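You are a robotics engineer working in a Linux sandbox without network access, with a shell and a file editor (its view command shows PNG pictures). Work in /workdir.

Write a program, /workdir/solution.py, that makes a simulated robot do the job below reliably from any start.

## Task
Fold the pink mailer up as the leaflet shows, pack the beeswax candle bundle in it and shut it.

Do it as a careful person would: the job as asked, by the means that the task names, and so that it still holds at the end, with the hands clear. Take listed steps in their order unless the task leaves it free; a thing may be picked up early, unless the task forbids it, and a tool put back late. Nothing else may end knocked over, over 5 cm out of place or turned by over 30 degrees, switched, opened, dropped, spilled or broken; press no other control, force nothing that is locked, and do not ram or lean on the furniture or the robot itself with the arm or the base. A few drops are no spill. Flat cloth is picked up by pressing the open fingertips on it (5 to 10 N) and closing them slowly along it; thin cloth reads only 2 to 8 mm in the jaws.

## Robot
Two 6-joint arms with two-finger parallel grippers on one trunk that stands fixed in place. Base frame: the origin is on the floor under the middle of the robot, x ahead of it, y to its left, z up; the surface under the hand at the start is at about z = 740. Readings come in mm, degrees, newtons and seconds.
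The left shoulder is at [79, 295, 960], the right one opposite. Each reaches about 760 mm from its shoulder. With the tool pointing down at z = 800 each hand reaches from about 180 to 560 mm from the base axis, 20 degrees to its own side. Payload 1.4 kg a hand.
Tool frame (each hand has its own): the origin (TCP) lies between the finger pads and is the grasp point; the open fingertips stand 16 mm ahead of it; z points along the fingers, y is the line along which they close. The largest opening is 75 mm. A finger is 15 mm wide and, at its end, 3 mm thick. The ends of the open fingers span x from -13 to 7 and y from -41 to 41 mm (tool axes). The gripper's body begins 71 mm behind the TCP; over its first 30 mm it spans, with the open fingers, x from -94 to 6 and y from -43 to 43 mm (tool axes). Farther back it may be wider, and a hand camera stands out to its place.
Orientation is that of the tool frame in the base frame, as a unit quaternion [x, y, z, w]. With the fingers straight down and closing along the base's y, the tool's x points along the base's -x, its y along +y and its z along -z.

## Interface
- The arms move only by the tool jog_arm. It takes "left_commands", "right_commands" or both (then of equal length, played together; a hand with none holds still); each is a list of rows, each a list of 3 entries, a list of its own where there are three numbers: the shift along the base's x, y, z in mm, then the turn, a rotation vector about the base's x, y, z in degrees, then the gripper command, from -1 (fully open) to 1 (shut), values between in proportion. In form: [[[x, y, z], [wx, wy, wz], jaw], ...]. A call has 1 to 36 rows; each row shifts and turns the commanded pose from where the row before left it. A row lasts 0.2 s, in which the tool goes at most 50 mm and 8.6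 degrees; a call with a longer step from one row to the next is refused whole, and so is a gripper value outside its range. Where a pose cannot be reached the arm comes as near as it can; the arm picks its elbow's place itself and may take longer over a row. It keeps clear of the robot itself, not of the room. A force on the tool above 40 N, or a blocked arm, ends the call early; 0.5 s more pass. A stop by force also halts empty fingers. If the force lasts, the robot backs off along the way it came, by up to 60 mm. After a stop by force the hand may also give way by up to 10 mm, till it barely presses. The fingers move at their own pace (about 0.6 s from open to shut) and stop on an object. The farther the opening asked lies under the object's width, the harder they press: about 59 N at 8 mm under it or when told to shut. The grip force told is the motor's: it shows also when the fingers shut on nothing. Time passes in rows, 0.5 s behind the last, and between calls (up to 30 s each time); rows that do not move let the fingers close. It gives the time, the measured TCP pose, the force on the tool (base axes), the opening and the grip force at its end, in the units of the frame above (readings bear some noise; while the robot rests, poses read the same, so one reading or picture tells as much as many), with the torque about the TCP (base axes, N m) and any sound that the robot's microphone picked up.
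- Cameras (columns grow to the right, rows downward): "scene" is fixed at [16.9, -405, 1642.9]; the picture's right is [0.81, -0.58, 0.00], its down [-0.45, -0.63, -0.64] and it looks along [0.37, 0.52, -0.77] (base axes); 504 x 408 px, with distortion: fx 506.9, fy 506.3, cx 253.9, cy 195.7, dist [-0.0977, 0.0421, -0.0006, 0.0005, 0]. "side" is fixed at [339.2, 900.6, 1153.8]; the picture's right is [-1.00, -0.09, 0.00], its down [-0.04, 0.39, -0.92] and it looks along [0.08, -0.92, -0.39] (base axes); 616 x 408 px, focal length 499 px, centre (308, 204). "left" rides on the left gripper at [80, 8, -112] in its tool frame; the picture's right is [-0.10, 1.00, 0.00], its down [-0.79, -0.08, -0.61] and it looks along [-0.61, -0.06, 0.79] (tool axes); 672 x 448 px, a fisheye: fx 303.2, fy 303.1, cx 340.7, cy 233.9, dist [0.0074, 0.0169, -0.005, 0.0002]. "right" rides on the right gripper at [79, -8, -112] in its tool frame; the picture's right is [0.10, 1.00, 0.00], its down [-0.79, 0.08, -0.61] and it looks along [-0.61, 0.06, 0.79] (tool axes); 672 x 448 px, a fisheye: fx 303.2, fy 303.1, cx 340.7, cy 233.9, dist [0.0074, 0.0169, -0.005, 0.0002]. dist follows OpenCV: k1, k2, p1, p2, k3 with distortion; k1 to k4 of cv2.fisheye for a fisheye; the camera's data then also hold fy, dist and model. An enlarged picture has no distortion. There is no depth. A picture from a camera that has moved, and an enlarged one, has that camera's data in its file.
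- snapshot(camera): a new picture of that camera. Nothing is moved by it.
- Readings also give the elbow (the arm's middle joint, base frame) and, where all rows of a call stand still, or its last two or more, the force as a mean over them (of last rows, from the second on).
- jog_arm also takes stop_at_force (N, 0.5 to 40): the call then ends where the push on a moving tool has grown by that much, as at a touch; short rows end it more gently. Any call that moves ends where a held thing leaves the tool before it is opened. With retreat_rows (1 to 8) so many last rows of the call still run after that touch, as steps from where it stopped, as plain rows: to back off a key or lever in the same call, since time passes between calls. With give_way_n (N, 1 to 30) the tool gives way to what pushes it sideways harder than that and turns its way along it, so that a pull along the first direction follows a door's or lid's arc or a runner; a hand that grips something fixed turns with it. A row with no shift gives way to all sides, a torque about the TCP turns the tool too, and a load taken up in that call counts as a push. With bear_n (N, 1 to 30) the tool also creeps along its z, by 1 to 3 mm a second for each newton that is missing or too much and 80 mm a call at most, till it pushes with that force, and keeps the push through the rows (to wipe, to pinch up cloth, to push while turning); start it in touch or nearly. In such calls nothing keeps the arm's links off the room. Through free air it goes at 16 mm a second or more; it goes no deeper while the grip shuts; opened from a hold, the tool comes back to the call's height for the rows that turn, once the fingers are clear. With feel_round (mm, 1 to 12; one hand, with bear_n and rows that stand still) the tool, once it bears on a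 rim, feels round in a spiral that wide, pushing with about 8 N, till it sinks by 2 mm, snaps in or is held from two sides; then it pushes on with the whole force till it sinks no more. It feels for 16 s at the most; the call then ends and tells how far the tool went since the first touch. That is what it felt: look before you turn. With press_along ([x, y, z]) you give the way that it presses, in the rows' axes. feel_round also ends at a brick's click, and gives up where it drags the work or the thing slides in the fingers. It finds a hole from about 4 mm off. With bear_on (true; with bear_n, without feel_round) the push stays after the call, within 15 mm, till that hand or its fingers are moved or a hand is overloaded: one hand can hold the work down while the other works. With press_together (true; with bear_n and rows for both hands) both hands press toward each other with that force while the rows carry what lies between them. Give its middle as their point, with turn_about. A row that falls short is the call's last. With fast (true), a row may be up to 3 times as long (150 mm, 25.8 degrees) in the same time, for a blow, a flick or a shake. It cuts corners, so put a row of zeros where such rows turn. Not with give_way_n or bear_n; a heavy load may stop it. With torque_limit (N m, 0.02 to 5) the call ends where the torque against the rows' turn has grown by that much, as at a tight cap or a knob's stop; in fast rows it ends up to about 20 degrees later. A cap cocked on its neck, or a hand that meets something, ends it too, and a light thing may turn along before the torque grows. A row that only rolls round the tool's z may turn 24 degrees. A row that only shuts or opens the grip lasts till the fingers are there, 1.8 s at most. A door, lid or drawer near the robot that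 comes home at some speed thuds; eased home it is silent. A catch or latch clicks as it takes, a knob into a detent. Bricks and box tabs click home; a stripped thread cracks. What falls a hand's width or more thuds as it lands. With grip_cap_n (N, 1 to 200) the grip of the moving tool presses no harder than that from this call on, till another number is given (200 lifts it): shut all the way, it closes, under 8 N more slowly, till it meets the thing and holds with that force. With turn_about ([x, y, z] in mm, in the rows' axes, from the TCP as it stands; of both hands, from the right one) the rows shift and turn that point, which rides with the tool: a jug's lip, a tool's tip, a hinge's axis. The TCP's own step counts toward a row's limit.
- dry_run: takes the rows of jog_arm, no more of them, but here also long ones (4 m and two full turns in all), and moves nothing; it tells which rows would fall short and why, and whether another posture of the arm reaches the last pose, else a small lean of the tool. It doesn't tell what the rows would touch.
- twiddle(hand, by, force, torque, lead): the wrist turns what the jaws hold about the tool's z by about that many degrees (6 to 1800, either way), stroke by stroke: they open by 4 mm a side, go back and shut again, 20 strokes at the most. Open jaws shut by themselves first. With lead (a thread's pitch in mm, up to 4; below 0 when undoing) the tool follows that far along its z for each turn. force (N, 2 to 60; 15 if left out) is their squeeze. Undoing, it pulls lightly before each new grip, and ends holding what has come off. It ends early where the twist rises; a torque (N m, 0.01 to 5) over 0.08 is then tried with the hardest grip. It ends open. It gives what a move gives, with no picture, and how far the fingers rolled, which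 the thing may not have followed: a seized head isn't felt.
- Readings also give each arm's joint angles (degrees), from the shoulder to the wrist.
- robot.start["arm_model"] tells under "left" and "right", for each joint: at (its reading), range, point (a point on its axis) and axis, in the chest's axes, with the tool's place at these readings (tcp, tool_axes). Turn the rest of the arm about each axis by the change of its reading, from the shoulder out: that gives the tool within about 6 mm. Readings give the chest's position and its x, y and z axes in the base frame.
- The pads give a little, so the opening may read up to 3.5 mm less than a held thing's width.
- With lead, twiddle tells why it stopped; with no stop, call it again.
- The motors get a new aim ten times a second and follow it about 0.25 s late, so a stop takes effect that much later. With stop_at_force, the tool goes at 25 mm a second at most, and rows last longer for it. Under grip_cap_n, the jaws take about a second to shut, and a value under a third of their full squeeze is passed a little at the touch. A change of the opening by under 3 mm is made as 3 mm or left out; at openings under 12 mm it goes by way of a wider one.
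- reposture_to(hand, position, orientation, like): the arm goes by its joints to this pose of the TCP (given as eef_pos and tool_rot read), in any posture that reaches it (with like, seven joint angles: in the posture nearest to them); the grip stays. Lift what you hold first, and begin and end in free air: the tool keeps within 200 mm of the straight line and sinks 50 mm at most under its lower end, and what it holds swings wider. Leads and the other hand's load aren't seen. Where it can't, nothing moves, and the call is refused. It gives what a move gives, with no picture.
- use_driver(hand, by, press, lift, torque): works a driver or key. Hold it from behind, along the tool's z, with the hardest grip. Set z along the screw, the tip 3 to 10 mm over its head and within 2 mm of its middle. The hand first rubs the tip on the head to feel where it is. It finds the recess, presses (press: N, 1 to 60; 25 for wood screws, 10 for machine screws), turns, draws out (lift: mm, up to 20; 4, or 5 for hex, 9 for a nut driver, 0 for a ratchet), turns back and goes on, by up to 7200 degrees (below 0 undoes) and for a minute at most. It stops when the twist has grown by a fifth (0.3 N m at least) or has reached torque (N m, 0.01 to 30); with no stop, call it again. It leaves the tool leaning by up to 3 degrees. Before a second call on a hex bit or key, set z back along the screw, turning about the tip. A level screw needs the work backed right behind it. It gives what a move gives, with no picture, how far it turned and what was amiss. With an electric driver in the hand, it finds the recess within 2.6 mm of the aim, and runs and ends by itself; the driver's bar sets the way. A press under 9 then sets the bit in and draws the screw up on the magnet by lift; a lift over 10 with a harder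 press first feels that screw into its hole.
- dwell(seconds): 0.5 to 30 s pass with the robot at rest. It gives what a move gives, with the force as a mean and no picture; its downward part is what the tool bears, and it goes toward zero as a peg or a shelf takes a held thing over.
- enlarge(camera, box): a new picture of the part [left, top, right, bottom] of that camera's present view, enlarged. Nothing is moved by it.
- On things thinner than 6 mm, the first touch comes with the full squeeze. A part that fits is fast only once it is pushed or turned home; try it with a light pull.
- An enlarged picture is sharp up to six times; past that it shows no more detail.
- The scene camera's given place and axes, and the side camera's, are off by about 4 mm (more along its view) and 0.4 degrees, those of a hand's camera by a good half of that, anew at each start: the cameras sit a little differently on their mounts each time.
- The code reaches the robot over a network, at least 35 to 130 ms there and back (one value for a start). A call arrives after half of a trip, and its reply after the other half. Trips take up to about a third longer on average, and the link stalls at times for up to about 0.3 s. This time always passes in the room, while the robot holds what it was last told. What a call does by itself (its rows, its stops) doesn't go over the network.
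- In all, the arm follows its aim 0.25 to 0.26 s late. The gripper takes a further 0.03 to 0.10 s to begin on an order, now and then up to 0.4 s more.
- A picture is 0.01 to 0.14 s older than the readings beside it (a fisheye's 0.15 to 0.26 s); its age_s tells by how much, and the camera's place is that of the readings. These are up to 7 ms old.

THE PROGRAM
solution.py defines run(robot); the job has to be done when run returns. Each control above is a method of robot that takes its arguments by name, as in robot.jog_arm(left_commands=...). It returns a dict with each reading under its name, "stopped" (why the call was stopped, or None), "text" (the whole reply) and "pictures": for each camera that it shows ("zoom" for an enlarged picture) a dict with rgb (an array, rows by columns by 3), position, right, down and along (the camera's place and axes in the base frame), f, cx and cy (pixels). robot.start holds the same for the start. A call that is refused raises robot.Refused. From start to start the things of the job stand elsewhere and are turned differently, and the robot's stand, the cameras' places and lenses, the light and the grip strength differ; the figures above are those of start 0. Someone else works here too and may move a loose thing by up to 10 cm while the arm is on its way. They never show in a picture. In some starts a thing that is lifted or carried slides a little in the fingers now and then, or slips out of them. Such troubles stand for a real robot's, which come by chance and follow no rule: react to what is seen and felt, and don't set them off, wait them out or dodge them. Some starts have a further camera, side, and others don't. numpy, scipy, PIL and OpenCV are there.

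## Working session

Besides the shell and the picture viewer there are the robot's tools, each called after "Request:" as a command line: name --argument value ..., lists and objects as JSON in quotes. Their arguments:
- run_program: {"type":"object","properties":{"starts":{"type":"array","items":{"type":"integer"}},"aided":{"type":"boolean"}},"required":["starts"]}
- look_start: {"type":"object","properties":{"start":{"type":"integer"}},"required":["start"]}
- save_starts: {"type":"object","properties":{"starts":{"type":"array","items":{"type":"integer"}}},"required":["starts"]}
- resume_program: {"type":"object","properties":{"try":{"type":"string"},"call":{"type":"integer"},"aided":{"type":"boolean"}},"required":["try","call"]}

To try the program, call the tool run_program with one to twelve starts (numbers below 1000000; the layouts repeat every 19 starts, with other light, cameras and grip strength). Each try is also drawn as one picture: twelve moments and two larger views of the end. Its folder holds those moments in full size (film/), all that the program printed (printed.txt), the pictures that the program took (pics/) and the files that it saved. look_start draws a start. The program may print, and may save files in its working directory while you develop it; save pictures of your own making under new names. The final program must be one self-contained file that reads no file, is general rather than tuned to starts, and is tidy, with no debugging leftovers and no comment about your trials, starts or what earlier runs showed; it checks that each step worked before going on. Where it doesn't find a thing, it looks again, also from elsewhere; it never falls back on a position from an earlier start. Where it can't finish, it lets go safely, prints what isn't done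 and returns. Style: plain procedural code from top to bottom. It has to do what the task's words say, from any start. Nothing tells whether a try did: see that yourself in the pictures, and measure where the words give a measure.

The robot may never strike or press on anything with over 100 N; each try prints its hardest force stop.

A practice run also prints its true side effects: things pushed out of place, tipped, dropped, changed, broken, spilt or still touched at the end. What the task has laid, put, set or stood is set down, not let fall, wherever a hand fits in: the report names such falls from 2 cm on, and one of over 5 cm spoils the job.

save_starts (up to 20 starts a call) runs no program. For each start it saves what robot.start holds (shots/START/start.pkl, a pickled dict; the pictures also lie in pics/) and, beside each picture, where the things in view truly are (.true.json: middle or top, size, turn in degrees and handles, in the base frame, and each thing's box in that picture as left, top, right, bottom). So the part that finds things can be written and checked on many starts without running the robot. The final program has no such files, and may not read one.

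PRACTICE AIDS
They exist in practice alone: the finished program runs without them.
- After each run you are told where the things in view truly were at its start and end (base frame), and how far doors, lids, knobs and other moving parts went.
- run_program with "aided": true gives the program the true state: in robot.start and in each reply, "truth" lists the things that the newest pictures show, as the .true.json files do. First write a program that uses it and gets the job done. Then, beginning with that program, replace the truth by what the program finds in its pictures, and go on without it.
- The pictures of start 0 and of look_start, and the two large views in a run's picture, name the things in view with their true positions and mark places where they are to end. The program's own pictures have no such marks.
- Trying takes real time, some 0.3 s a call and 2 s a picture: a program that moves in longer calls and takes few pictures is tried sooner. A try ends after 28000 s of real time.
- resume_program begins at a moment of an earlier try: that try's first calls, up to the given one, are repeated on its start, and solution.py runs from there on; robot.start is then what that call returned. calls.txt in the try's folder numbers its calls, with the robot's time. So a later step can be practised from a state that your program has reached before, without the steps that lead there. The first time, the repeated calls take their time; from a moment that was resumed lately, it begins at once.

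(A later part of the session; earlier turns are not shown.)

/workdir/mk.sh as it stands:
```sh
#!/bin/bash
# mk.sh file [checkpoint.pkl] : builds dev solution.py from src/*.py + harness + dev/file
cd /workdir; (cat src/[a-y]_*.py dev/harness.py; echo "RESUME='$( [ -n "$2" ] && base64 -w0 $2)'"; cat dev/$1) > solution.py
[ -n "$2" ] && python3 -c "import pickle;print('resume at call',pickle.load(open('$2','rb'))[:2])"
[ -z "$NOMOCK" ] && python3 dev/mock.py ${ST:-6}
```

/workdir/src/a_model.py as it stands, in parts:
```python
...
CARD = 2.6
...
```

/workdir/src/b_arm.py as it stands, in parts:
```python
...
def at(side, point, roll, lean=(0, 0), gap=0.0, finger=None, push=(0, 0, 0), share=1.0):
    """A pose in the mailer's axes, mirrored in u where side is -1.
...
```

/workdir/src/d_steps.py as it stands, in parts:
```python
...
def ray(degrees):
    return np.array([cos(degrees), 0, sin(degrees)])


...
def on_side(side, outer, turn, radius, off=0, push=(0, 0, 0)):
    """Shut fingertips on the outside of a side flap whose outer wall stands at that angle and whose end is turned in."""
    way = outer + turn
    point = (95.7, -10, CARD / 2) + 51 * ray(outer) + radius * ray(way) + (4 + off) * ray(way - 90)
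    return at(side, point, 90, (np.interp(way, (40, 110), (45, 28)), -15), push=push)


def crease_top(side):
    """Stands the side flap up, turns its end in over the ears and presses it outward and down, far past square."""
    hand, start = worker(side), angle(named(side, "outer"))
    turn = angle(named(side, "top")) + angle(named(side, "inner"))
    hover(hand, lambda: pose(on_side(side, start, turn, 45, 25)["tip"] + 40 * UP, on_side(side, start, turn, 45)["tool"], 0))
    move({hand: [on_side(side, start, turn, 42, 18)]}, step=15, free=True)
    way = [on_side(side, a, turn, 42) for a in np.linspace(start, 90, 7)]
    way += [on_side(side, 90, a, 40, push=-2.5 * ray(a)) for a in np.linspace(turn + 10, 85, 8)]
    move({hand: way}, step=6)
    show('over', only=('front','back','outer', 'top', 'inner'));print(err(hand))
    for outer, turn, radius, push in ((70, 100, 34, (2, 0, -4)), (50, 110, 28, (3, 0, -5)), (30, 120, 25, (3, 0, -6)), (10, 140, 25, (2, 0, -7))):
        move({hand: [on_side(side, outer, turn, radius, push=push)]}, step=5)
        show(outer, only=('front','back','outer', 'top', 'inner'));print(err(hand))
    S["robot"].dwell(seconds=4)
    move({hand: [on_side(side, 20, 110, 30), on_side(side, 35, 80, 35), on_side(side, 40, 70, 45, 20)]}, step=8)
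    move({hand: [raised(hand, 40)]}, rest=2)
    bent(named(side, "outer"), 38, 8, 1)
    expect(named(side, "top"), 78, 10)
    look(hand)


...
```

```bash
cd /workdir && cat src/a_model.py src/b_arm.py
```

```text
import re

import cv2
import numpy as np
from scipy.spatial.transform import Rotation

TABLE = 740.0
CARD = 2.6
PRESS = 22.0
JOINTS = [0, 1, 3, 4, 5, 6]
STIFFNESS = np.array([80, 80, 80, 11.5, 10, 10])
TIP = np.array([0, 0, 16.0])
UP = np.array([0, 0, 1.0])
DOWN = np.diag([-1.0, 1, -1])
HAND_CORNERS = np.array([(x, y * k, z) for k in (-1, 1) for x, y, z in (
    (0, 38, 0), (-94, 50, -65), (6, 50, -65), (-94, 43, -100), (104, 22, -120), (104, 22, -155), (-73, 29, -150),
    (-73, 29, -215), (-15, 29, -215))])

S = {}
ARM = {}
BELIEF = {}


class Trouble(Exception):
    """A step that could not be done."""


# ---------------------------------------------------------------- rotations

def cross(a, b):
    return np.array([a[1] * b[2] - a[2] * b[1], a[2] * b[0] - a[0] * b[2], a[0] * b[1] - a[1] * b[0]])


def about(axis, radians):
    x, y, z = axis
    k = np.array([[0, -z, y], [z, 0, -x], [-y, x, 0]])
    return np.eye(3) + np.sin(radians) * k + (1 - np.cos(radians)) * k @ k


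def yawed(degrees):
    return about(UP, np.radians(degrees))


def turned(vector):
    return Rotation.from_rotvec(np.radians(vector)).as_matrix()


def turn_of(matrix):
    return np.degrees(Rotation.from_matrix(matrix).as_rotvec())


def angle_about(axis, a, b):
    return np.arctan2(axis @ cross(a, b), a @ b - (a @ axis) * (b @ axis))


def wrap(degrees):
    return (degrees + 180) % 360 - 180


def cos(degrees):
    return np.cos(np.radians(degrees))


def sin(degrees):
    return np.sin(np.radians(degrees))


# ---------------------------------------------------------------- the mailer

def both_halves(half):
    return half + [(-u, v) for u, v in half[::-1]]


def rim_of(outline):
    """Points along an outline, about 5 mm apart, and the way along it at each."""
    points, ways = [], []
    for a, b in zip(outline, np.roll(outline, -1, 0)):
        length = np.linalg.norm(b - a)
        count = int(length / 5.5)
        points += [a + (b - a) * (k + 0.5) / count for k in range(count)]
        ways += [(b - a) / length] * count
    return np.c_[points, np.full(len(points), CARD / 2)], np.c_[ways, np.zeros(len(ways))]


def build_panels():
    """Each panel's parent, crease (a point and the way out from it) and outline in the flat blank."""
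    ear = [(92.4, 57.4), (139.3, 57.4), (143.2, 61.4), (143.2, 87.3), (118.3, 101.6), (92.4, 103.6)]
    inner = [(153.7, 51.7), (203.7, 48.7), (203.7, 41), (206.7, 37), (206.7, 20), (203.7, 17)]
    wing = [(84.6, 108.7), (91.5, 109.7), (97.5, 113), (105.5, 119.5), (113.5, 129.6), (120.5, 141),
            (127.2, 153), (127.2, 189.7), (84.6, 204.3)]
    table = {
        "base": (None, (0, 0), (0, 1), both_halves([(95.7, -54), (95.7, 54)])),
        "front": ("base", (0, -54), (0, -1),
                  both_halves([(4, -95.2), (9.5, -100), (11, -105.4), (93.6, -105.4), (93.6, -54)])),
        "back": ("base", (0, 54), (0, 1), both_halves([(93.6, 54), (93.6, 104.9)])),
        "lid": ("back", (0, 104.9), (0, 1), both_halves([(85.7, 104.9), (85.7, 209.7)])),
        "tuck": ("lid", (0, 209.7), (0, 1),
                 both_halves([(80.4, 209.7), (80.4, 234), (78.6, 242.5), (74, 249.7), (66.8, 254.3), (58.4, 256)]))}
    for side, k in (("left", -1), ("right", 1)):
        for name, parent, crease, outline in (
                ("front ear", "front", 92.4, [(u, -v) for u, v in ear]),
                ("back ear", "back", 92.4, ear),
                ("wing", "lid", 84.6, wing),
                ("outer", "base", 95.7, [(95.7, -55.9), (146.7, -55.9), (146.7, 55.9), (95.7, 55.9)]),
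                ("top", side + " outer", 146.7, [(146.7, -51.7), (153.7, -51.7), (153.7, 51.7), (146.7, 51.7)]),
                ("inner", side + " top", 153.7, inner + [(u, -v) for u, v in inner[::-1]])):
            table[side + " " + name] = (parent, (k * crease, 0), (k, 0), [(k * u, v) for u, v in outline])
    panels = {}
    for name, (parent, crease, out, outline) in table.items():
        outline = np.array(outline, float)
        if cv2.contourArea(outline.astype("f4"), oriented=True) < 0:
            outline = outline[::-1]
        filled = cv2.fillPoly(np.zeros((1100, 1100), "u1"), [((outline + 275) * 32).astype("i4")], 1, shift=4)
        panels[name] = dict(parent=parent, crease=np.array([*crease, CARD / 2]), axis=cross((*out, 0), UP),
                            outline=outline, rim=rim_of(outline), filled=filled)
    return panels


PANELS = build_panels()


def hinges_of(name):
    """The panels whose creases carry this panel, its own among them."""
    return [] if name == "base" else hinges_of(PANELS[name]["parent"]) + [name]


def panel_places():
    """For each panel the turn and shift that carry it from the flat blank to where it is in the base frame."""
    places = {"base": box_frame()}
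    for name, panel in PANELS.items():
        if panel["parent"]:
            turn, shift = places[panel["parent"]]
            fold = about(panel["axis"], np.radians(angle(name)))
            places[name] = (turn @ fold, shift + turn @ (panel["crease"] - fold @ panel["crease"]))
    return places


# ---------------------------------------------------------------- what is believed

def start_belief():
    """One vector with a covariance holds the mailer's place and folds and the errors of cameras and arms."""
    spreads = {"place": [300, 300, 100], **{name: [0.5] for name in PANELS if name != "base"}}
    for camera in ("scene", "side"):
        spreads[camera] = [3, 3, 6, 0.4, 0.4, 0.4]
    for hand in ("left", "right"):
        spreads.update({hand: [1.5, 1.5, 2.5, 0.25, 0.25, 0.25], hand + " joints": [1, 1.5, 2, 2.5, 2.5, 2.5],
                        hand + " shift": [6, 2, 2]})
    ends = np.cumsum([len(spread) for spread in spreads.values()])
    BELIEF.update(slot={name: slice(end - len(spread), end) for (name, spread), end in zip(spreads.items(), ends)},
                  mean=np.zeros(ends[-1]), cov=np.diag(np.concatenate(list(spreads.values())) ** 2.0))


def value(name):
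    return BELIEF["mean"][BELIEF["slot"][name]]


def doubt(name):
    return np.sqrt(np.diag(BELIEF["cov"])[BELIEF["slot"][name]])


def expect(name, mean, spread):
    """Something has changed: it is now about there, within that spread."""
    slot = BELIEF["slot"][name]
    BELIEF["mean"][slot] = mean
    BELIEF["cov"][slot, slot] += np.diag(np.ones(slot.stop - slot.start) * np.square(spread))


def angle(name):
    return value(name)[0]


def box_frame():
    x, y, yaw = value("place")
    return yawed(yaw), np.array([x, y, TABLE])


def from_box(point):
    axes, centre = box_frame()
    return centre + np.asarray(point, float) @ axes.T


def to_box(point):
    axes, centre = box_frame()
    return (point - centre) @ axes


# ---------------------------------------------------------------- the arms

def read_pose(reading, hand):
    return np.array(reading[hand + "_eef_pos"]), Rotation.from_quat(reading[hand + "_tool_rot"]).as_matrix()


def read_joints(reading, hand):
    return np.radians(reading[hand + "_joint angles"])[JOINTS]


def read_chain(start, hand):
    model = start["arm_model"][hand]
    chest, origin = np.array(start["chest axes"]).T, np.array(start["chest position"])
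    axes = np.array(model["axis"])[JOINTS] @ chest.T
    axes /= np.linalg.norm(axes, axis=1)[:, None]
    points = np.array(model["point"])[JOINTS] @ chest.T + origin
    return dict(at=np.radians(model["at"])[JOINTS], range=np.radians(model["range"])[JOINTS], points=points,
                axes=axes, wrist=points[5] + axes[5] * ((points[4] - points[5]) @ axes[5]),
                tcp=chest @ np.array(model["tcp"]) + origin,
                tool=Rotation.from_matrix(chest @ np.array(model["tool_axes"]).T).as_matrix())


def forward(chain, q):
    """The TCP, the tool's axes, the Jacobian and a point on each joint's axis."""
    turn, shift, points, axes = np.eye(3), np.zeros(3), [], []
    for point, axis, angle in zip(chain["points"], chain["axes"], q - chain["at"]):
        points.append(turn @ point + shift)
        axes.append(turn @ axis)
        step = about(axis, angle)
        turn, shift = turn @ step, shift + turn @ (point - step @ point)
    tcp, points, axes = turn @ chain["tcp"] + shift, np.array(points), np.array(axes)
    return tcp, turn @ chain["tool"], np.vstack([np.cross(axes, tcp - points).T, axes.T]), points


def inverse(chain, tcp, tool):
    """The joint angles for a pose, elbow up, or None beyond the arm's length."""
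    axes, points = chain["axes"], chain["points"]
    turn = tool @ chain["tool"].T
    wrist = tcp + turn @ (chain["wrist"] - chain["tcp"])
    swing = angle_about(axes[0], chain["wrist"] - points[0], wrist - points[0])
    undo = about(axes[0], -swing)
    turn, wrist = undo @ turn, undo @ (wrist - points[0]) + points[0]
    along = turn @ axes[5]
    sway = np.sign(axes[1] @ cross(axes[4], axes[5])) * (
        np.arcsin(np.clip(axes[1] @ along, -1, 1)) - np.arcsin(axes[1] @ axes[5]))
    swayed = about(axes[4], sway)
    pitch = angle_about(axes[1], swayed @ axes[5], along)
    pitched = about(axes[1], pitch)
    roll = angle_about(axes[5], axes[4], (pitched @ swayed).T @ turn @ axes[4])
    span = wrist - pitched @ (chain["wrist"] - points[3]) - points[1]
    upper, lower = points[2] - points[1], points[3] - points[2]
    bend = (span @ span - upper @ upper - lower @ lower) / (2 * np.linalg.norm(upper) * np.linalg.norm(lower))
    if abs(bend) > 1:
        return None
    elbow = np.arccos(bend) - angle_about(axes[1], upper, lower)
    shoulder = angle_about(axes[1], upper + about(axes[1], elbow) @ lower, span)
    q = chain["at"] + [swing, shoulder, elbow, pitch - shoulder - elbow, sway, roll]
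    middle = chain["range"].mean(1)
    return (q - middle + np.pi) % (2 * np.pi) - np.pi + middle


def start_arms():
    for hand in ("left", "right"):
        reading = S["reading"]
        ARM[hand] = dict(chain=read_chain(reading, hand), command=read_pose(reading, hand),
                         q=read_joints(reading, hand), gap=75.0, push=np.zeros(6), heading=np.zeros(6),
                         drag=np.zeros(6), sag=np.zeros(6))


def fingertips(hand, q):
    tcp, tool = forward(ARM[hand]["chain"], q + np.radians(value(hand + " joints")))[:2]
    return tcp + value(hand + " shift") + tool @ TIP, tool


def measured(hand):
    return fingertips(hand, read_joints(S["reading"], hand))


def pose(tip, tool, gap=None, push=None):
    """A pose of the point between the fingertips, with the opening and the force and torque to exert there."""
    return dict(tip=np.array(tip, float), tool=tool, gap=gap, push=np.zeros(6) if push is None else push)


def aimed(hand):
    arm = ARM[hand]
    return pose(*fingertips(hand, arm["q"]), arm["gap"], arm["push"])


def joints_for(hand, goal, spare=1.5):
    arm = ARM[hand]
    q = inverse(arm["chain"], goal["tip"] - value(hand + " shift") - goal["tool"] @ TIP, goal["tool"])
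    if q is None:
        return None
    q = q - np.radians(value(hand + " joints"))
    low, high = arm["chain"]["range"].T
    return q if np.degrees(np.minimum(q - low, high - q).min()) > spare else None


def lead_of(arm):
    """How far the joints' command has to lead to make up for friction, sag and the wanted push."""
    tcp, tool, jacobian, points = forward(arm["chain"], arm["q"])
    weight = np.zeros(6)
    for joint, place, mass in ((1, points[1:3].mean(0), 1.5), (2, points[2:4].mean(0), 1.0), (3, points[4], 0.45),
                               (4, points[5], 0.4), (5, tcp + tool @ [-44, 0, -110], 0.7)):
        weight[:joint + 1] += (jacobian[3:].T * np.cross(place - points, -0.00981 * mass * UP)).sum(1)[:joint + 1]
    friction = np.array([0.33, 0.55, 0.1, 1, 1, 0.9]) + np.array([0, 0.11, 0.175, 0.05, 0, 0]) * abs(weight)
    sag = arm["sag"] - np.array([0, 0.03, 0.04, 0.15, 0.25, 0]) * weight
    force, torque = arm["push"][:3], arm["push"][3:] + cross(tool @ TIP, arm["push"][:3])
    return (np.radians((friction + arm["drag"]) * arm["heading"] + sag)
            + jacobian.T @ np.r_[force, torque] / 1000 / STIFFNESS)


def row_to(hand, goal):
    arm = ARM[hand]
    q = joints_for(hand, goal)
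    if q is None:
        raise Trouble(f"the {hand} hand cannot reach {goal['tip'].round()}")
    arm["heading"] = np.clip(arm["heading"] + np.degrees(q - arm["q"]) * [12, 4, 5, 5, 5, 5], -1, 1)
    arm.update(q=q, push=goal["push"], gap=goal["gap"])
    tcp, tool = forward(arm["chain"], q + lead_of(arm))[:2]
    last_tcp, last_tool = arm["command"]
    shift, turn = tcp - last_tcp, turn_of(tool @ last_tool.T)
    excess = max(1, np.linalg.norm(shift) / 49, np.linalg.norm(turn) / 8.5)
    shift, turn = shift / excess, turn / excess
    arm["command"] = (last_tcp + shift, turned(turn) @ last_tool)
    return [shift.tolist(), turn.tolist(), float(np.clip(1 - goal["gap"] / 37.5, -1, 1))]


def in_steps(hand, goals, step, swivel):
    """The poses, one a row, on straight lines through the goals."""
    last, steps = aimed(hand), []
    for goal in goals:
        turn = turn_of(goal["tool"] @ last["tool"].T)
        gap = last["gap"] if goal["gap"] is None else goal["gap"]
        count = 1 + int(max(np.linalg.norm(goal["tip"] - last["tip"]) / step, np.linalg.norm(turn) / swivel,
                            np.linalg.norm((goal["push"] - last["push"])[:3]) / 5))
        for part in np.arange(1, count + 1) / count:
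            steps.append(pose(last["tip"] + part * (goal["tip"] - last["tip"]), turned(part * turn) @ last["tool"],
                              gap, last["push"] + part * (goal["push"] - last["push"])))
        last = steps[-1]
    return steps


def move(ways, step=30, swivel=7, rest=1, free=False, holding=False, **options):
    """Takes the hands through their lists of poses together; in free air it learns the joints' lag.

    Card that slips off the fingers ends the move only where the hand is meant to be holding it.
    """
    steps = {hand: in_steps(hand, goals, step, swivel) for hand, goals in ways.items()}
    first, count = 0, max(map(len, steps.values())) + rest
    for hand, goals in steps.items():
        for goal in goals:
            if joints_for(hand, goal) is None:
                raise Trouble(f"the {hand} hand cannot reach {goal['tip'].round()}")
    while first < count:
        rows = {hand + "_commands": [row_to(hand, goals[min(k, len(goals) - 1)])
                                     for k in range(first, min(first + 36, count))]
                for hand, goals in steps.items()}
        reading = S["reading"] = S["robot"].jog_arm(**rows, **options)
        stop = reading["stopped"] or "out of reach" * ("out of reach" in reading["text"])
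        if not stop:
            first += 36
            continue
        pressing = {hand: [aimed(hand)] for hand in ARM if hand not in ways and ARM[hand]["push"].any()}
        for hand, arm in ARM.items():
            arm.update(command=read_pose(reading, hand), q=read_joints(reading, hand), push=np.zeros(6))
        row = re.search(r"row (\d+).*left the tool", stop)
        if holding or not row:
            raise Trouble(f"a move ended early: {stop}")
        if pressing:
            move(pressing)
        first += int(row[1])
        count = max(count, first + 1)
    if free:
        for hand in ways:
            arm = ARM[hand]
            lag = np.clip(np.degrees(arm["q"] - read_joints(reading, hand)), -0.8, 0.8) * (abs(arm["heading"]) > 0.99)
            arm["drag"] += 0.25 * lag * arm["heading"]
            arm["sag"] += 0.15 * lag


def opening(hand):
    return S["reading"][hand + "_gripper_width"]


def raised(hand, height, gap=None):
    """The hand's pose without its push and higher by so much."""
    now = aimed(hand)
    return pose(now["tip"] + height * UP, now["tool"], gap)


def drawn_back(goal, length):
    """That pose without its push and drawn back along the fingers."""
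    return pose(goal["tip"] - length * goal["tool"][:, 2], goal["tool"], goal["gap"])


def other(hand):
    return "right" if hand == "left" else "left"


def sign(hand):
    return 1 if hand == "left" else -1


def at(side, point, roll, lean=(0, 0), gap=0.0, finger=None, push=(0, 0, 0), share=1.0):
    """A pose in the mailer's axes, mirrored in u where side is -1.

    roll is the way that the fingers' slanted edges face, lean the way that the wrist leans in degrees.
    With finger, a direction, the point and share of the push are those of the fingertip on that side.
    """
    flip, axes = np.array([side, 1, 1]), box_frame()[0]
    tilt = turned(cross(UP, np.array([*lean, 0]) * flip))
    tool = axes @ tilt @ yawed(90 + side * (roll - 90)) @ DOWN
    reach = np.zeros(3)
    if finger is not None:
        reach = tool[:, 1] * gap / 2 * np.sign(tool[:, 1] @ axes @ (np.array([*finger, 0]) * flip))
    force = axes @ (np.array(push) * flip)
    return pose(from_box(np.array(point) * flip) - reach, tool, gap, np.r_[force, cross(reach * share, force)])


def standing(hand, tip, heading, push):
    """Shut fingers on a point of the base frame; they lean as the reach asks."""
    home = np.array([60 - tip[0], sign(hand) * 300 - tip[1], 0])
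    span = np.linalg.norm(home)
    slant = home / span * np.clip((span - 410) / 4, 0, 35) + [np.clip((300 - tip[0]) / 2.5, 0, 40), 0, 0]
    return pose(tip, turned(cross(UP, slant)) @ yawed(heading) @ DOWN, 0.0, np.r_[push, 0, 0, 0])


def within_reach(hand, goals):
    """Whether the joints allow all these poses and the hand's command keeps clear of the trunk's beam."""
    for goal in goals:
        q = joints_for(hand, goal, 3)
        if q is None:
            return False
        tip, tool = fingertips(hand, q + lead_of(dict(ARM[hand], q=q, push=goal["push"], heading=0)))
        x, y, z = (tip + HAND_CORNERS @ tool.T).T
        if np.hypot(np.maximum(x - 150, 0), np.maximum(abs(z - 875) - 45, 0)).min() < 30:
            return False
    return True


def parked(hand):
    return pose((300, sign(hand) * 400, 930), yawed(sign(hand) * 10) @ DOWN)
```

```bash
cd /workdir && cat dev/harness.py dev/mock.py
```

```text
# ======== dev harness
import pickle,base64
np.set_printoptions(precision=1,suppress=True,linewidth=200)
TRUE={'front wall':'front','back wall':'back','lid':'lid','tuck flap':'tuck'}
for _s in('left','right'):
    for _a,_b in(('front ear','front ear'),('back ear','back ear'),('lid wing','wing'),('outer wall','outer'),('wall top','top'),('inner wall','inner')): TRUE[_s+' '+_a]=_s+' '+_b
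def MOCK(): return getattr(S['robot'],'mock',0) is True
def note_truth(r):
    T=S.setdefault('true',{})
    for t in r.get('truth') or []:
        n=t['name']
        if n=='pink mailer': T['box']=(*t['centre'],t['yaw'],t.get('tilt'))
        elif n=='beeswax candle bundle': T['bundle']=(*t['centre'],t['yaw'])
        elif 'now' in t: T[TRUE[n[12:]]]=t['now'];S.setdefault('seen',{})[TRUE[n[12:]]]=r.get('clock',S['reading']['clock']+.01)
class Counted:
    def __init__(s,r,n): s.r=r;s.n=n
    def __getattr__(s,k):
        f=getattr(s.r,k)
        if not callable(f) or k=='Refused': return f
        def g(**a):
            s.n+=1;r=f(**a);note_truth(r)
            if k=='jog_arm':
                ex=[l for l in r['text'].split('\n') if l and not any(l.startswith(k) for k in('clock','left_','right_','chest','left joints allow','right joints allow','stops so far'))]
                if ex: print('  !!',r['clock'],ex)
            return r
        return g
def short(k): return ''.join(w[0] for w in k.split())+('' if ' ' in k else k[1])
def show(tag='',shot=None,only=None):
    if MOCK(): return
    if shot: S['robot'].snapshot(camera=shot)
    T=S.get('true',{});now=max(S.get('seen',{0:0}).values())
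    o=' '.join(f"{short(k)}={v:.0f}{'' if S['seen'][k]==now else '?'}"+(f'/{angle(k):.0f}' if abs(v-angle(k))>3 else '') for k,v in T.items() if k in PANELS and max(abs(v),abs(angle(k)))>2.5 and (not only or any(x in k for x in only)))
    if 'box' in T and not only: o+=f" | box {to_box(np.array(T['box'][:3])).round()} {wrap(T['box'][3]-value('place')[2]):.0f}"+(f" tilt {T['box'][4]}" if T['box'][4] else '')
    print(f"[{S['reading']['clock']:.0f}] {tag}: {o}".replace('. ',' ').replace('.]',']'))
def err(h):
    if MOCK(): return ''
    m=measured(h);a=aimed(h);A=box_frame()[0]
    return f"e{(m[0]-a['tip'])@A} r{turn_of(m[1]@a['tool'].T)@A} F{np.round(np.array(S['reading'][h+'_ft_force'])@A)} w{opening(h):.1f} g{S['reading'][h+'_finger_force']:.0f}".replace('. ',' ').replace('.]',']').replace('  ',' ')
def ignore(*k): S['ignore']=k
def tru(k): return S.get('true',{}).get(k,0)
_see=see
CHEAT=True
def see(pic):
    pickle.dump((ARM,BELIEF,{k:v for k,v in pic.items() if k not in('red','tint')},S.get('true')),open(f"see_{S.get('nsee',0)+1:03d}.pkl",'wb'))
    if CHEAT:
        for k in PANELS:
            if k in S.get('true',{}):
                i=BELIEF['slot'][k];value(k)[:]=S['true'][k];BELIEF['cov'][i,:]=0;BELIEF['cov'][:,i]=0;BELIEF['cov'][i,i]=1
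    ok=_see(pic);S['nsee']=S.get('nsee',0)+1
    if not ok: print('SEE FAILED',S['nsee'],pic['name'],S['votes'])
    return ok
def photo(name,point=None,size=70,cam='side'):
    if MOCK(): return
    c=S['cams'][cam]
    x,y=project(c,camera_of(dict(c,name=cam)),from_box(point if point is not None else (0,0,60)));Hh,Ww=c['shape']
    x=min(max(x,size),Ww-size);y=min(max(y,size),Hh-size)
    im=S['robot'].enlarge(camera=cam,box=[int(x-size),int(y-size),int(x+size),int(y+size)])['pictures']['zoom']['rgb']
    cv2.imwrite(f'ph_{name}.png',(255*(im[...,::-1]/255.)**.7).astype('u1'))
def stages(robot,*steps):
    ck=pickle.loads(base64.b64decode(RESUME)) if RESUME else None
    robot=Counted(robot,ck[0] if ck else 0);names=[f.__name__ for f in steps]
    if ck:
        ARM.update(ck[2]);BELIEF.update(ck[3]);S.update(ck[4]);S['robot']=robot
        if MOCK(): robot.r.P={h:ARM[h]['command'] for h in ARM};robot.r.r=dict(S['reading'],truth=[])
        steps=steps[names.index(ck[1])+1:]
    else:
        S.update(robot=robot,reading=robot.start);note_truth(robot.start);start_belief();start_arms()
        S['cams']={k:dict({a:b for a,b in v.items() if a!='rgb'},shape=v['rgb'].shape[:2]) for k,v in robot.start['pictures'].items()}
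    for f in steps:
        S['stage']=f.__name__;S['ignore']=()
        try: f()
        except Trouble as e:
            if MOCK(): raise
            print('TROUBLE',e);show('end');return
        show('end')
        if not MOCK():
            st={k:({a:b for a,b in v.items() if a!='pictures'} if k=='reading' else v) for k,v in S.items() if k!='robot'}
            pickle.dump((robot.n,f.__name__,ARM,BELIEF,st),open(f'ck_{f.__name__}.pkl','wb'));print(f'== {f.__name__} call {robot.n}')

EDGE={14:303,13:250,16:250}
def layout():
    L=[(445,175),(233,217),(309,56),(312,102),(276,292),(352,92),(323,268),(303,-69),(385,165),(312,97),(328,188),(322,77),(264,147),(398,123),(479,18),(269,149),(386,48),(321,130),(388,251)]
    return int(np.argmin(np.linalg.norm(np.array(L)-S['true']['box'][:2],axis=1)))

import sys,pickle,json,io,contextlib,numpy as np,cv2
sys.path.insert(0,'/workdir')
from scipy.spatial.transform import Rotation as Rot
import solution as so
def grid(*ax): return np.array(np.meshgrid(*ax)).reshape(3,-1).T
def finger_pts():
    P=[]
    for h in list(np.arange(0,30,2.5))+list(np.arange(30,81,4.)):
        x0=-np.interp(h,[0,36,50,58,63,80],[7,37,58,78,94,94]);t=np.interp(h,[0,60,62,80],[2.5,18,22,22])
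        for x in np.linspace(x0,6,int((6-x0)/4)+2): P+= [(x,0,-h),(x,t,-h)]
    return np.array(P)
FP=finger_pts()
BODY=np.vstack([grid(np.linspace(-94,6,21),np.linspace(-43,43,18),[-82,-100]),
  np.array([(-44+29*np.cos(a),29*np.sin(a),-h) for a in np.linspace(0,6.28,24) for h in range(100,216,6)]),
  grid(np.arange(-15,80,4.),[-5,5],[-140,-150]),grid(np.linspace(70,104,8),np.linspace(-22,22,9),np.linspace(-118,-155,8))])
def ball(r,n=60):
    k=np.arange(n)+.5;z=1-2*k/n;a=k*2.39996;return r*np.c_[np.sqrt(1-z*z)*np.cos(a),np.sqrt(1-z*z)*np.sin(a),z]
def cloud(h,q,gap):
    a=so.ARM[h];tcp,R,Jm,P=so.forward(a['chain'],q+np.radians(so.value(h+' joints')));tip=tcp+so.value(h+' shift')+R@so.TIP
    f=FP+[0,gap/2,0];F=np.vstack([f,f*[1,-1,1]])@R.T+tip
    w=tip+R@[-44,0,-187];d=P[4]-w;d/=np.linalg.norm(d)
    rest=[BODY@R.T+tip]+[w+d*k+ball(35,150) for k in(50,70)]+[P[3]+ball(38)]+[P[3]+(P[2]-P[3])*k+ball(40) for k in(.2,.4,.6,.8,1)]
    return F,np.vstack(rest)
from scipy.spatial import cKDTree
MASK={}
for n,p in so.PANELS.items():
    m=np.ones((700,700),'u1');cv2.fillPoly(m,[((p['outline']+350)*16).astype('i4')],0,shift=4);MASK[n]=cv2.distanceTransform(m,cv2.DIST_L2,5)
def panel_dist(X,ignore=()):
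    L=so.to_box(X);out={}
    for n,(R,t) in so.panel_places().items():
        if any(i==n or n.endswith(' '+i) for i in ignore): continue
        l=(X-t)@R;ij=np.clip(np.round(l[:,:2]+350).astype(int),0,699);d=np.hypot(MASK[n][ij[:,1],ij[:,0]],np.maximum(abs(l[:,2]-1.3)-1.3,0));k=d.argmin();out[n]=(d[k],L[k])
    return out
REC={}
def record():
    st=so.S.get('stage');r=REC.setdefault(st,{});C={h:cloud(h,so.ARM[h]['q'],so.ARM[h]['gap']) for h in so.ARM};A={h:np.vstack(C[h]) for h in C}
    def put(k,d,info=''):
        if d<r.get(k,(99,))[0]: r[k]=(d,info)
    put('hands',cKDTree(A['left'][::3]).query(A['right'][::3],distance_upper_bound=60)[0].min(),f"{so.aimed('left')['tip'].round()}{so.aimed('right')['tip'].round()}")
    for h in C:
        X=np.vstack(cloud(h,so.ARM[h]['q']+so.lead_of(so.ARM[h]),so.ARM[h]['gap']));X=X[X[:,0]<230];X=X[abs(X[:,1])<460]
        tp=so.to_box(so.aimed(h)['tip']).round()
        if len(X): put(h[0]+' beam',np.hypot(np.maximum(X[:,0]-150,0),np.maximum(abs(X[:,2]-875)-45,0)).min(),tp)
        put(h[0]+' table',np.vstack([C[h][1],C[h][0][np.tile(FP[:,2]<-25,2)]])[:,2].min()-740,tp)
        lo,hi=so.ARM[h]['chain']['range'].T;m=np.degrees(np.minimum(so.ARM[h]['q']-lo,hi-so.ARM[h]['q']));put(h[0]+' joint',m.min(),f'J{m.argmin()+1}{tp}')
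        if 1:
            X=np.vstack([C[h][1],C[h][0][np.tile(FP[:,2]<-12,2)]])
            for n,(d,p) in panel_dist(X,so.S.get('ignore',())).items():
                if p[2]>14: put(h[0]+' '+n,d,f'tip{tp}@{p.round()}')
class Mock:
    mock=True
    class Refused(Exception): pass
    def __init__(s,st):
        s.start=pickle.load(open(f'/workdir/shots/{st%19}/start.pkl','rb'));s.start['truth']=json.load(open(f'/workdir/shots/{st%19}/pics/000_scene.true.json'))['things']
        s.P={h:so.read_pose(s.start,h) for h in('left','right')};s.r=dict(s.start,text='',truth=[],stopped=None)
    def jog_arm(s,**k):
        r=dict(s.r);n=0
        for h in s.P:
            n=max(n,len(k.get(h+'_commands',[])));a=so.ARM[h];r[h+'_gripper_width']=max(a['gap'],2)
            if h+'_commands' in k and so.inverse(a['chain'],*a['command']) is None: print('command out of reach',file=sys.stderr)
            r[h+'_joint angles']=np.insert(np.degrees(a['q']),2,0);p,R=so.forward(a['chain'],a['q'])[:2];r[h+'_eef_pos']=p;r[h+'_tool_rot']=Rot.from_matrix(R).as_quat()
        r['clock']+=.6+.2*n;s.r=r;return r
    def snapshot(s,**k): return s.r
    def enlarge(s,**k): return s.r
    def dwell(s,**k): return s.r
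_move=so.move
def move(ways,step=30,swivel=7,rest=1,free=False,**k):
    steps={h:so.in_steps(h,g,min(step,20),min(swivel,6)) for h,g in ways.items()};keep={h:(so.ARM[h]['q'],so.ARM[h]['gap'],so.ARM[h]['push']) for h in ways}
    for i in range(max(map(len,steps.values()))):
        for h,g in steps.items():
            g=g[min(i,len(g)-1)];q=so.joints_for(h,g,-99)
            if q is None or so.joints_for(h,g) is None: print('UNREACH',so.S.get('stage'),h,so.to_box(g['tip']),None if q is None else np.degrees(q).round(),file=sys.stderr);raise SystemExit
            so.ARM[h].update(q=q,gap=g['gap'],push=g['push'])
        record()
    for h in ways: so.ARM[h].update(q=keep[h][0],gap=keep[h][1],push=keep[h][2])
    _move(ways,step,swivel,rest,False,**k)
so.move=move
def see(p):
    if so.doubt('place')[0]>200: b=so.S['true']['box'];so.value('place')[:]=b[0],b[1],b[3]
    so.BELIEF['cov']=np.eye(len(so.BELIEF['cov']))*.3;so.S['votes']=(99,0);return True
so.see=see;so.take_picture=lambda c:dict(name=c);so.see_fingertips=lambda p:None
if __name__=='__main__':
    m=Mock(int(sys.argv[1]));b=io.StringIO()
    try:
        with contextlib.redirect_stdout(b): so.run(m)
        print('mock ok',round(m.r['clock']))
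    except SystemExit: pass
    except Exception as e:
        import traceback;print(b.getvalue()[-300:]);print(''.join(traceback.format_tb(e.__traceback__)[-3:]),repr(e))
    lim=lambda k:45 if k=='hands' else 28 if 'beam' in k else 7
    for st,r in REC.items():
        o='; '.join(f'{k} {d:.0f} {i}' for k,(d,i) in r.items() if d<lim(k))
        if o: print(st+':',o.replace('. ',' ').replace('  ',' ').replace('.]',']'))
```

```bash
cd /workdir && python3 - <<'E'
import re
s=open('src/d_steps.py').read()
old=s[s.index("    way = outer + turn\n"):s.index("def crease_top")]
new='''    way = outer + turn
    off += np.interp(way, (100, 170), (7.3, 3.7))
    point = (95.7, -10, CARD / 2) + 51 * ray(outer) + radius * ray(way) + off * ray(way - 90)
    return at(side, point, 15, (np.interp(way, (40, 130), (45, 18)), -12), push=push)


'''
s=s.replace(old,new)
open('src/d_steps.py','w').write(s)
E
./mk.sh s1.py runs/070_start6/ck_lift1.pkl
```

```text
resume at call (229, 'lift1')
mock ok 516
top1: hands 32 [378 47 742][366 -53 799]
roll1: r right front ear 0 tip[ 85 -12  6]@[93 -6 24]; r right wing 5 tip[ 98 -14 51]@[124 51 139]; hands 31 [378 47 742][364 -79 746]
click1: hands 41 [378 47 742][364 -88 747]; r right front ear 2 tip[ 92 -12  7]@[97 -5 31]
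```

Request:
resume_program --try "070_start6" --call 229 --aided true

```text
start 6: the program ran to its end; ended at 501 s after 21 calls; force stops 0; side effects: mailer is still touched; mailer right side is still touched; mailer right inner is still touched; picture: runs/077_start6/film.png
truly, at the start (base frame, mm): pink mailer middle [323.0, 268.0, 741.0], turned -90.0 degrees; beeswax candle bundle middle [485.0, -208.0, 757.0], turned -54.0 degrees; pink mailer inside top [327.0, 268.0, 743.0], turned -90.0 degrees; pink mailer front wall middle [244.0, 267.0, 741.0], turned to 0.0 degrees (shut 90.0, open 0.0); pink mailer left front ear middle [244.0, 383.0, 741.0], turned to -0.0 degrees (shut 90.0, open 0.0); pink mailer left outer wall middle [322.0, 389.0, 741.0], turned to -0.0 degrees (shut 90.0, open 0.0); pink mailer back wall middle [403.0, 268.0, 741.0], turned to -0.0 degrees (shut 90.0, open 0.0); pink mailer right front ear middle [246.0, 151.0, 741.0], turned to -0.0 degrees (shut 90.0, open 0.0); pink mailer left wall top middle [322.0, 418.0, 741.0], turned to 0.0 degrees (shut 90.0, open 0.0); pink mailer right outer wall middle [324.0, 146.0, 741.0], turned to -0.0 degrees (shut 90.0, open 0.0); pink mailer left back ear middle [400.0, 384.0, 741.0], turned to 0.0 degrees (shut 90.0, open 0.0); pink mailer left inner wall middle [322.0, 446.0, 741.0], turned to 0.0 degrees (shut 90.0, open 0.0); pink mailer right wall top middle [324.0, 117.0, 741.0], turned to 0.0 degrees (shut 90.0, open 0.0); pink mailer right back ear middle [402.0, 152.0, 741.0], turned to 0.0 degrees (shut 90.0, open 0.0); pink mailer right inner wall middle [324.0, 89.0, 741.0], turned to 0.0 degrees (shut 90.0, open 0.0); pink mailer lid middle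 [481.0, 269.0, 741.0], turned to -0.0 degrees (shut 90.0, open 0.0)
truly, at the end (base frame, mm): pink mailer middle [377.0, 1.0, 741.0], turned -90.0 degrees; beeswax candle bundle middle [398.0, -467.0, 757.0], turned 63.0 degrees; pink mailer inside top [381.0, 1.0, 743.0], turned -90.0 degrees; pink mailer right front ear middle [346.0, -92.0, 767.0], turned to 89.3 degrees (shut 90.0, open 0.0); pink mailer right outer wall middle [378.0, -96.0, 767.0], turned to 88.3 degrees (shut 90.0, open 0.0); pink mailer right wall top middle [378.0, -94.0, 795.0], turned to 48.1 degrees (shut 90.0, open 0.0); pink mailer right inner wall middle [378.0, -76.0, 817.0], turned to -8.8 degrees (shut 90.0, open 0.0); pink mailer right back ear middle [414.0, -92.0, 770.0], turned to 89.0 degrees (shut 90.0, open 0.0); pink mailer left outer wall middle [376.0, 122.0, 742.0], turned to 0.1 degrees (shut 90.0, open 0.0); pink mailer back wall middle [437.0, 1.0, 767.0], turned to 77.2 degrees (shut 90.0, open 0.0); pink mailer front wall middle [322.0, 0.0, 767.0], turned to 87.8 degrees (shut 90.0, open 0.0); pink mailer left back ear middle [436.0, 117.0, 765.0], turned to -0.7 degrees (shut 90.0, open 0.0); pink mailer left front ear middle [316.0, 115.0, 765.0], turned to -12.8 degrees (shut 90.0, open 0.0); pink mailer left wall top middle [376.0, 151.0, 742.0], turned to 0.2 degrees (shut 90.0, open 0.0); pink mailer right lid wing middle [447.0, -100.0, 845.0], turned to 24.4 degrees (shut 90.0, open 0.0); pink mailer lid middle [453.0, 1.0, 843.0], turned to 0.7 degrees (shut 90.0, open 0.0)
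truly, parts that move: pink mailer front wall turns from 90 (shut) to 0 (open) degrees: 0 at the start, 0 to 87.9 on the way, 87.8 at the end; pink mailer left front ear turns from 90 (shut) to 0 (open) degrees: -0 at the start, -12.8 to -0 on the way, -12.8 at the end; pink mailer left outer wall turns from 90 (shut) to 0 (open) degrees: -0 at the start, -0 to 0.1 on the way, 0.1 at the end; pink mailer back wall turns from 90 (shut) to 0 (open) degrees: -0 at the start, -0 to 82.5 on the way, 77.2 at the end; pink mailer right front ear turns from 90 (shut) to 0 (open) degrees: -0 at the start, -0 to 90.6 on the way, 89.3 at the end; pink mailer left wall top turns from 90 (shut) to 0 (open) degrees: 0 at the start, 0 to 0.2 on the way, 0.2 at the end; pink mailer right outer wall turns from 90 (shut) to 0 (open) degrees: -0 at the start, -0 to 90.5 on the way, 88.3 at the end; pink mailer left back ear turns from 90 (shut) to 0 (open) degrees: 0 at the start, -0.8 to 0 on the way, -0.7 at the end
[467] over: fr=88 lfe=-13 ba=82 rfe=90 ro=90/36 rt=68/9 rbe=90/86 ri=16/2
e[-2.6 -2.8 0.7] r[0 0.8 0.2] F[ 1 -0 4] w0.0 g41
[469] 70: fr=88 lfe=-13 ba=81 rfe=89 ro=73/36 rt=88/9 rbe=86 ri=11/2
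e[-0.8 0.1 -1.4] r[0.4 0.5 0.5] F[-4 2 2] w0.0 g40
[471] 50: fr=88 lfe=-13 ba=82 rfe=89 ro=36 rt=104/9 rbe=75/86 ri=11/2
e[ 9.2 0.3 -4.1] r[ 0.3 -1.2 -1 ] F[-2 3 2] w0.0 g41
[472] 30: fr=88 lfe=-13 ba=81 rfe=89 ro=5/36 rt=110/9 rbe=75/86 ri=8/2
e[ 21.6 -6.9 -17.1] r[-1.4 -4.7 -1.8] F[-0 1 4] w0.0 g41
[474] 10: fr=88 lfe=-13 ba=81 rfe=89 ro=18/36 rt=59/9 rbe=75/86 ri=3
e[ 26.9 -17.4 -25 ] r[-3.8 -6.4 -1.6] F[1 0 2] w0.0 g41
[483] end: fr=88 lfe=-13 ba=79 rfe=89 ro=28? rt=58 rbe=77? ri=3 rw=24 tu=4? | box [3 2 1] 0
== top1 call 242
[489] round: fr=88 lfe=-13 ba=79 rfe=89 ro=27 rt=58 rbe=77 ri=3
e[-2.1 -1.8 -0.2] r[-0.2 0.3 -0.2] F[ 0 -4 2] w48.5 g0
[492] up: fr=88 lfe=-13 ba=77 rfe=91 ro=90/27 rt=25/58 rbe=91/77 ri=-2/3
e[-2.7 1.8 6.6] r[0.8 0.6 0.1] F[3 3 1] w48.7 g2
[497] deep: fr=88 lfe=-13 ba=77 rfe=90 ro=90/27 rt=50/58 rbe=92/77 ri=-8/3
e[-7.1 -5.4 8.8] r[-1.3 0.3 3.1] F[ 7 -3 17] w38.2 g57
[499] squeezed: fr=88 lfe=-13 ba=77 rfe=89 ro=88/27 rt=49/58 rbe=89/77 ri=-9/3
e[-11.7 -1.9 10.5] r[-0.5 1.4 3.5] F[-1 0 5] w37.4 g53
[499] end: fr=88 lfe=-13 ba=77 rfe=89 ro=88/27 rt=49/58 rbe=89/77 ri=-9/3 rw=24 tu=4? | box [2 2 1] -1
== roll1 call 249
  !! 500.6 ["right hand out of reach, approached as far as the arm can: row 1 (row 1: the arm can't take that pose from this posture; short by 0.0 mm and 4.0 degrees)"]
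TROUBLE a move ended early: out of reach
[501] end: fr=88 lfe=-13 ba=77 rfe=89 ro=88/27 rt=48/58 rbe=89/77 ri=-9/3 rw=24 tu=4? | box [2 2 1] -1
```

View /workdir/runs/077_start6/film.png

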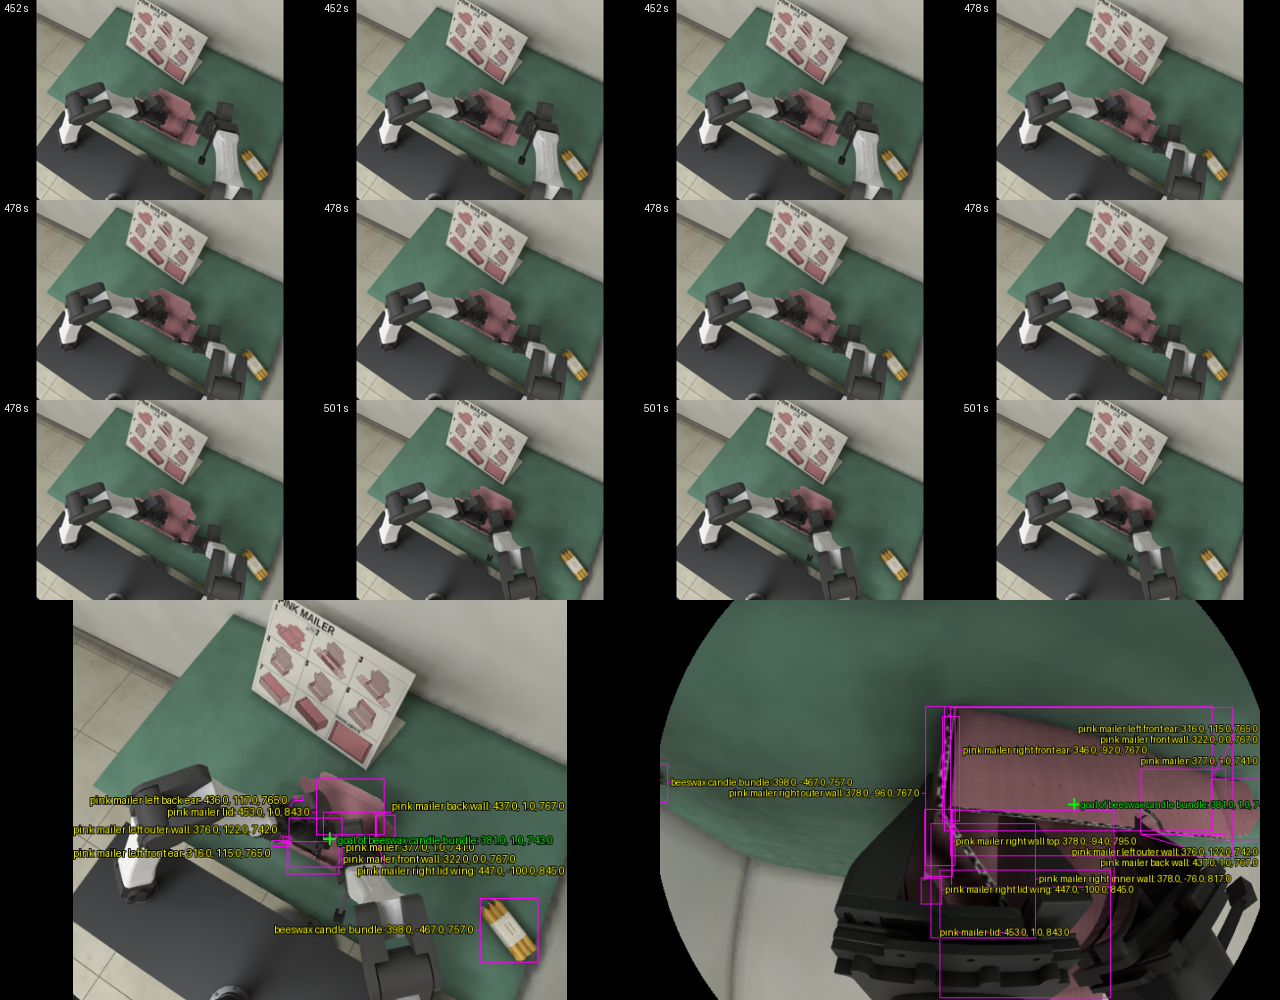

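```bash
cd /workdir && ls runs/073_start6 runs/076_start6 | head -40; cat runs/073_start6/printed.txt | cut -c1-200; f=$(ls runs/073_start6/*.py 2>/dev/null | head -1); [ -n "$f" ] && sed -n '/^def over_side/,/^def click_side/p' $f; cat /tmp/x.py | head -60
```

```text
runs/073_start6:
calls.txt
ck_roll1.pkl
film
film.png
pics
printed.txt
see_049.pkl
solution.py

runs/076_start6:
calls.txt
film
film.png
printed.txt
solution.py
[469] deep: ro=89/35 rt=79/8 ri=80/2
e[-2.5 -1.2 -0.8] r[-0.2 1.1 0.2] F[ 8 -3 7] w28.3 g2
[471] squeezed: fr=88 lfe=-13 ba=82 rfe=90 ro=90/35 rt=68/8 rbe=90/86 ri=112/2 rw=24 tu=4? | box [2 2 1] 0
e[-2.4 0.1 0.7] r[ 0.1 0.5 -0.5] F[-2 2 0] w8.4 g59
[471] end: fr=88 lfe=-13 ba=82 rfe=90 ro=90/35 rt=68/8 rbe=90/86 ri=112/2 rw=24 tu=4? | box [2 2 1] 0
== roll1 call 236
[473] (10, 6, 0): ro=90/35 rt=68/8 ri=112/2
e[-2.3 0.4 1 ] r[ 0.1 0.5 -0.1] F[-2 2 -3] w9.1 g13
[476] (6, 6, 0): ro=90/35 rt=68/8 ri=112/2
e[-2.4 -0  0.7] r[ 0  0.6 -0 ] F[-1 3 -2] w9.1 g7
[479] (6, 16, 0): ro=90/35 rt=68/8 ri=112/2
e[-2.7 -0.6 -7.8] r[-0.2 0.7 0.1] F[-0 3 -9] w9.1 g7
[482] (6, 8, -8): ro=90/35 rt=68/8 ri=112/2
e[-1.8 -1.7 -2.4] r[-0.4 0.5 0.2] F[ 3 -0 10] w9.1 g7
  !! 483.1 ["right hand out of reach, approached as far as the arm can: row 4 (row 4: the arm would meet the robot's body; short by 15.0 mm and 3.0 degrees)"]
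TROUBLE a move ended early: out of reach
[483] end: fr=88 lfe=-13 ba=82 rfe=90 ro=90/35 rt=70/8 rbe=90/86 ri=110/2 rw=24 tu=4? | box [3 1 1] -1
def over_side(side, turn):
    """The inner fingertip on the inner wall, rolled over by that angle; the outer one is outside the outer wall."""
    point = (96, -12, 56) + 7 * ray(92 + turn / 2) + np.interp(turn, (110, 160), (37, 51)) * ray(90 + turn)
    point[0] += max(3 - turn / 30, 0)
    lean = (np.interp(turn, (0, 60, 100, 165), (10, 22, 20, 3)), -30)
    gap = np.interp(turn, (80, 100), (60, (97 - point[0]) / cos(lean[0])))
    push = (np.interp(turn, (20, 60, 80, 100), (-2.5, 0, 0, -4)), 0, -min(turn / 20, 5))
    return at(side, point, 90, lean, gap, (-1, 0), push)


def folded(side, name, point, folds):
    """Where a point of a panel lies with these folds; both points are mirrored in u where side is -1."""
    point = np.array(point) * [side, 1, 1]
    for hinge in hinges_of(name)[::-1]:
        panel = PANELS[hinge]
        fold = about(panel["axis"], np.radians(folds.get(hinge, angle(hinge))))
        point = panel["crease"] + fold @ (point - panel["crease"])
    return point * [side, 1, 1]


def behind_wall(side, wall, degrees, off=0):
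    """Shut fingertips behind the end of the front wall, or behind the wing that the back wall carries."""
    if wall == "front":
        return at(side, folded(side, wall, (86, -94, -5 - off), {wall: degrees}), 28, (33, -14))
    return at(side, folded(side, named(side, "wing"), (110, 150, -7 - off), {wall: degrees}), 28, (35, 0))


def square_wall(side, wall):
    """Pushes a wall upright again."""
    hand, start = worker(side), angle(wall)
    hover(hand, lambda: drawn_back(behind_wall(side, wall, start, 16), 50))
    move({hand: [behind_wall(side, wall, start, 16)]}, step=15, free=True)
    move({hand: [behind_wall(side, wall, start), behind_wall(side, wall, 95, -2)]}, step=6, rest=2)
    show('squared', only=(wall, 'lid','wing'));print(err(hand))
    move({hand: [behind_wall(side, wall, 80, 16), drawn_back(behind_wall(side, wall, 80, 16), 50)]}, step=12, rest=2)
    bent(wall, 86, 4, 1)
    look(hand)


def roll_side(side):
    """Stands the outer wall up, rolls the inner wall over the ears and squeezes the two till the tabs click."""
    hand = worker(side)
    if angle(named(side, "outer")) < 25: raise Trouble('not up')
    start = angle(named(side, "outer")) + (angle(named(side, "top")) + angle(named(side, "inner"))) / 2
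    hover(hand, lambda: behind_side(side, start, 25, 50))
    move({hand: [behind_side(side, start - 5, 15)]}, step=15, free=True)
    move({hand: [behind_side(side, a) for a in np.linspace(start - 5, 90, 9)]}, step=10)
    way = [over_side(side, turn) for turn in range(10, 161, 10)]
    move({hand: way}, step=5, rest=0)
    move({hand: [at(side, (83, -12, 6), 90, (0, -30), 28, push=(-4, 0, -6))]}, rest=2)
    show('deep', only=('outer', 'top', 'inner'));print(err(hand))
    move({hand: [at(side, (92, -12, 6), 90, (0, -30), 0, push=(-2, 0, -2))]}, step=3, rest=4)
    show('squeezed');print(err(hand))


def click_side(side):
def click1():
    hand='right';side=1;ignore('right outer','right top','right inner','right front ear');O=('outer', 'top', 'inner')
    def P(z,gap,push): return at(side, (91, -12, z), 90, (0, -26), gap, push=(-2, 0, push))
    for gap,f in ((9,8),(8,14),(7,20)):
        move({hand: [P(6,13,0)]}, rest=2);move({hand: [P(28,13,0)]}, step=4, rest=2)
        move({hand: [P(28,gap,0)]}, rest=4)
        show('shut', only=O);print(err(hand))
        move({hand: [P(28,gap,-f),P(12,gap,-f)]}, step=2, rest=3)
        show(gap, only=O);print(err(hand))
    move({hand: [P(10,14,0)]}, rest=3,grip_cap_n=200)
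    show('open', only=O);print(err(hand))
    move({hand: [P(10,30,0)]}, rest=3)
    move({hand: [at(side, (92, -15, 65), 90, (5, -30), 36), at(side, (110, -15, 120), 90, (10, -25), 36)]}, step=15, rest=2)
    show('free', only=O)
    if tru('right outer')>80 or MOCK():
        for part in ("outer", "top", "inner", "front ear", "back ear"): expect(named(side, part), 90, 3)
        hover(hand,lambda:at(side,(92,-15,100),0,(15,-15)))
        move({hand:[at(side,(92,-15,62),0,(15,-15))]},step=7,free=True)
        for f in (5,10,16,22):
            move({hand:[at(side,(92,-15,54),0,(15,-15),push=(0,0,-f))]},step=3,rest=2)
            show(f, only=O);print(err(hand))
        move({hand:[raised(hand,1),raised(hand,50)]},rest=4)
```

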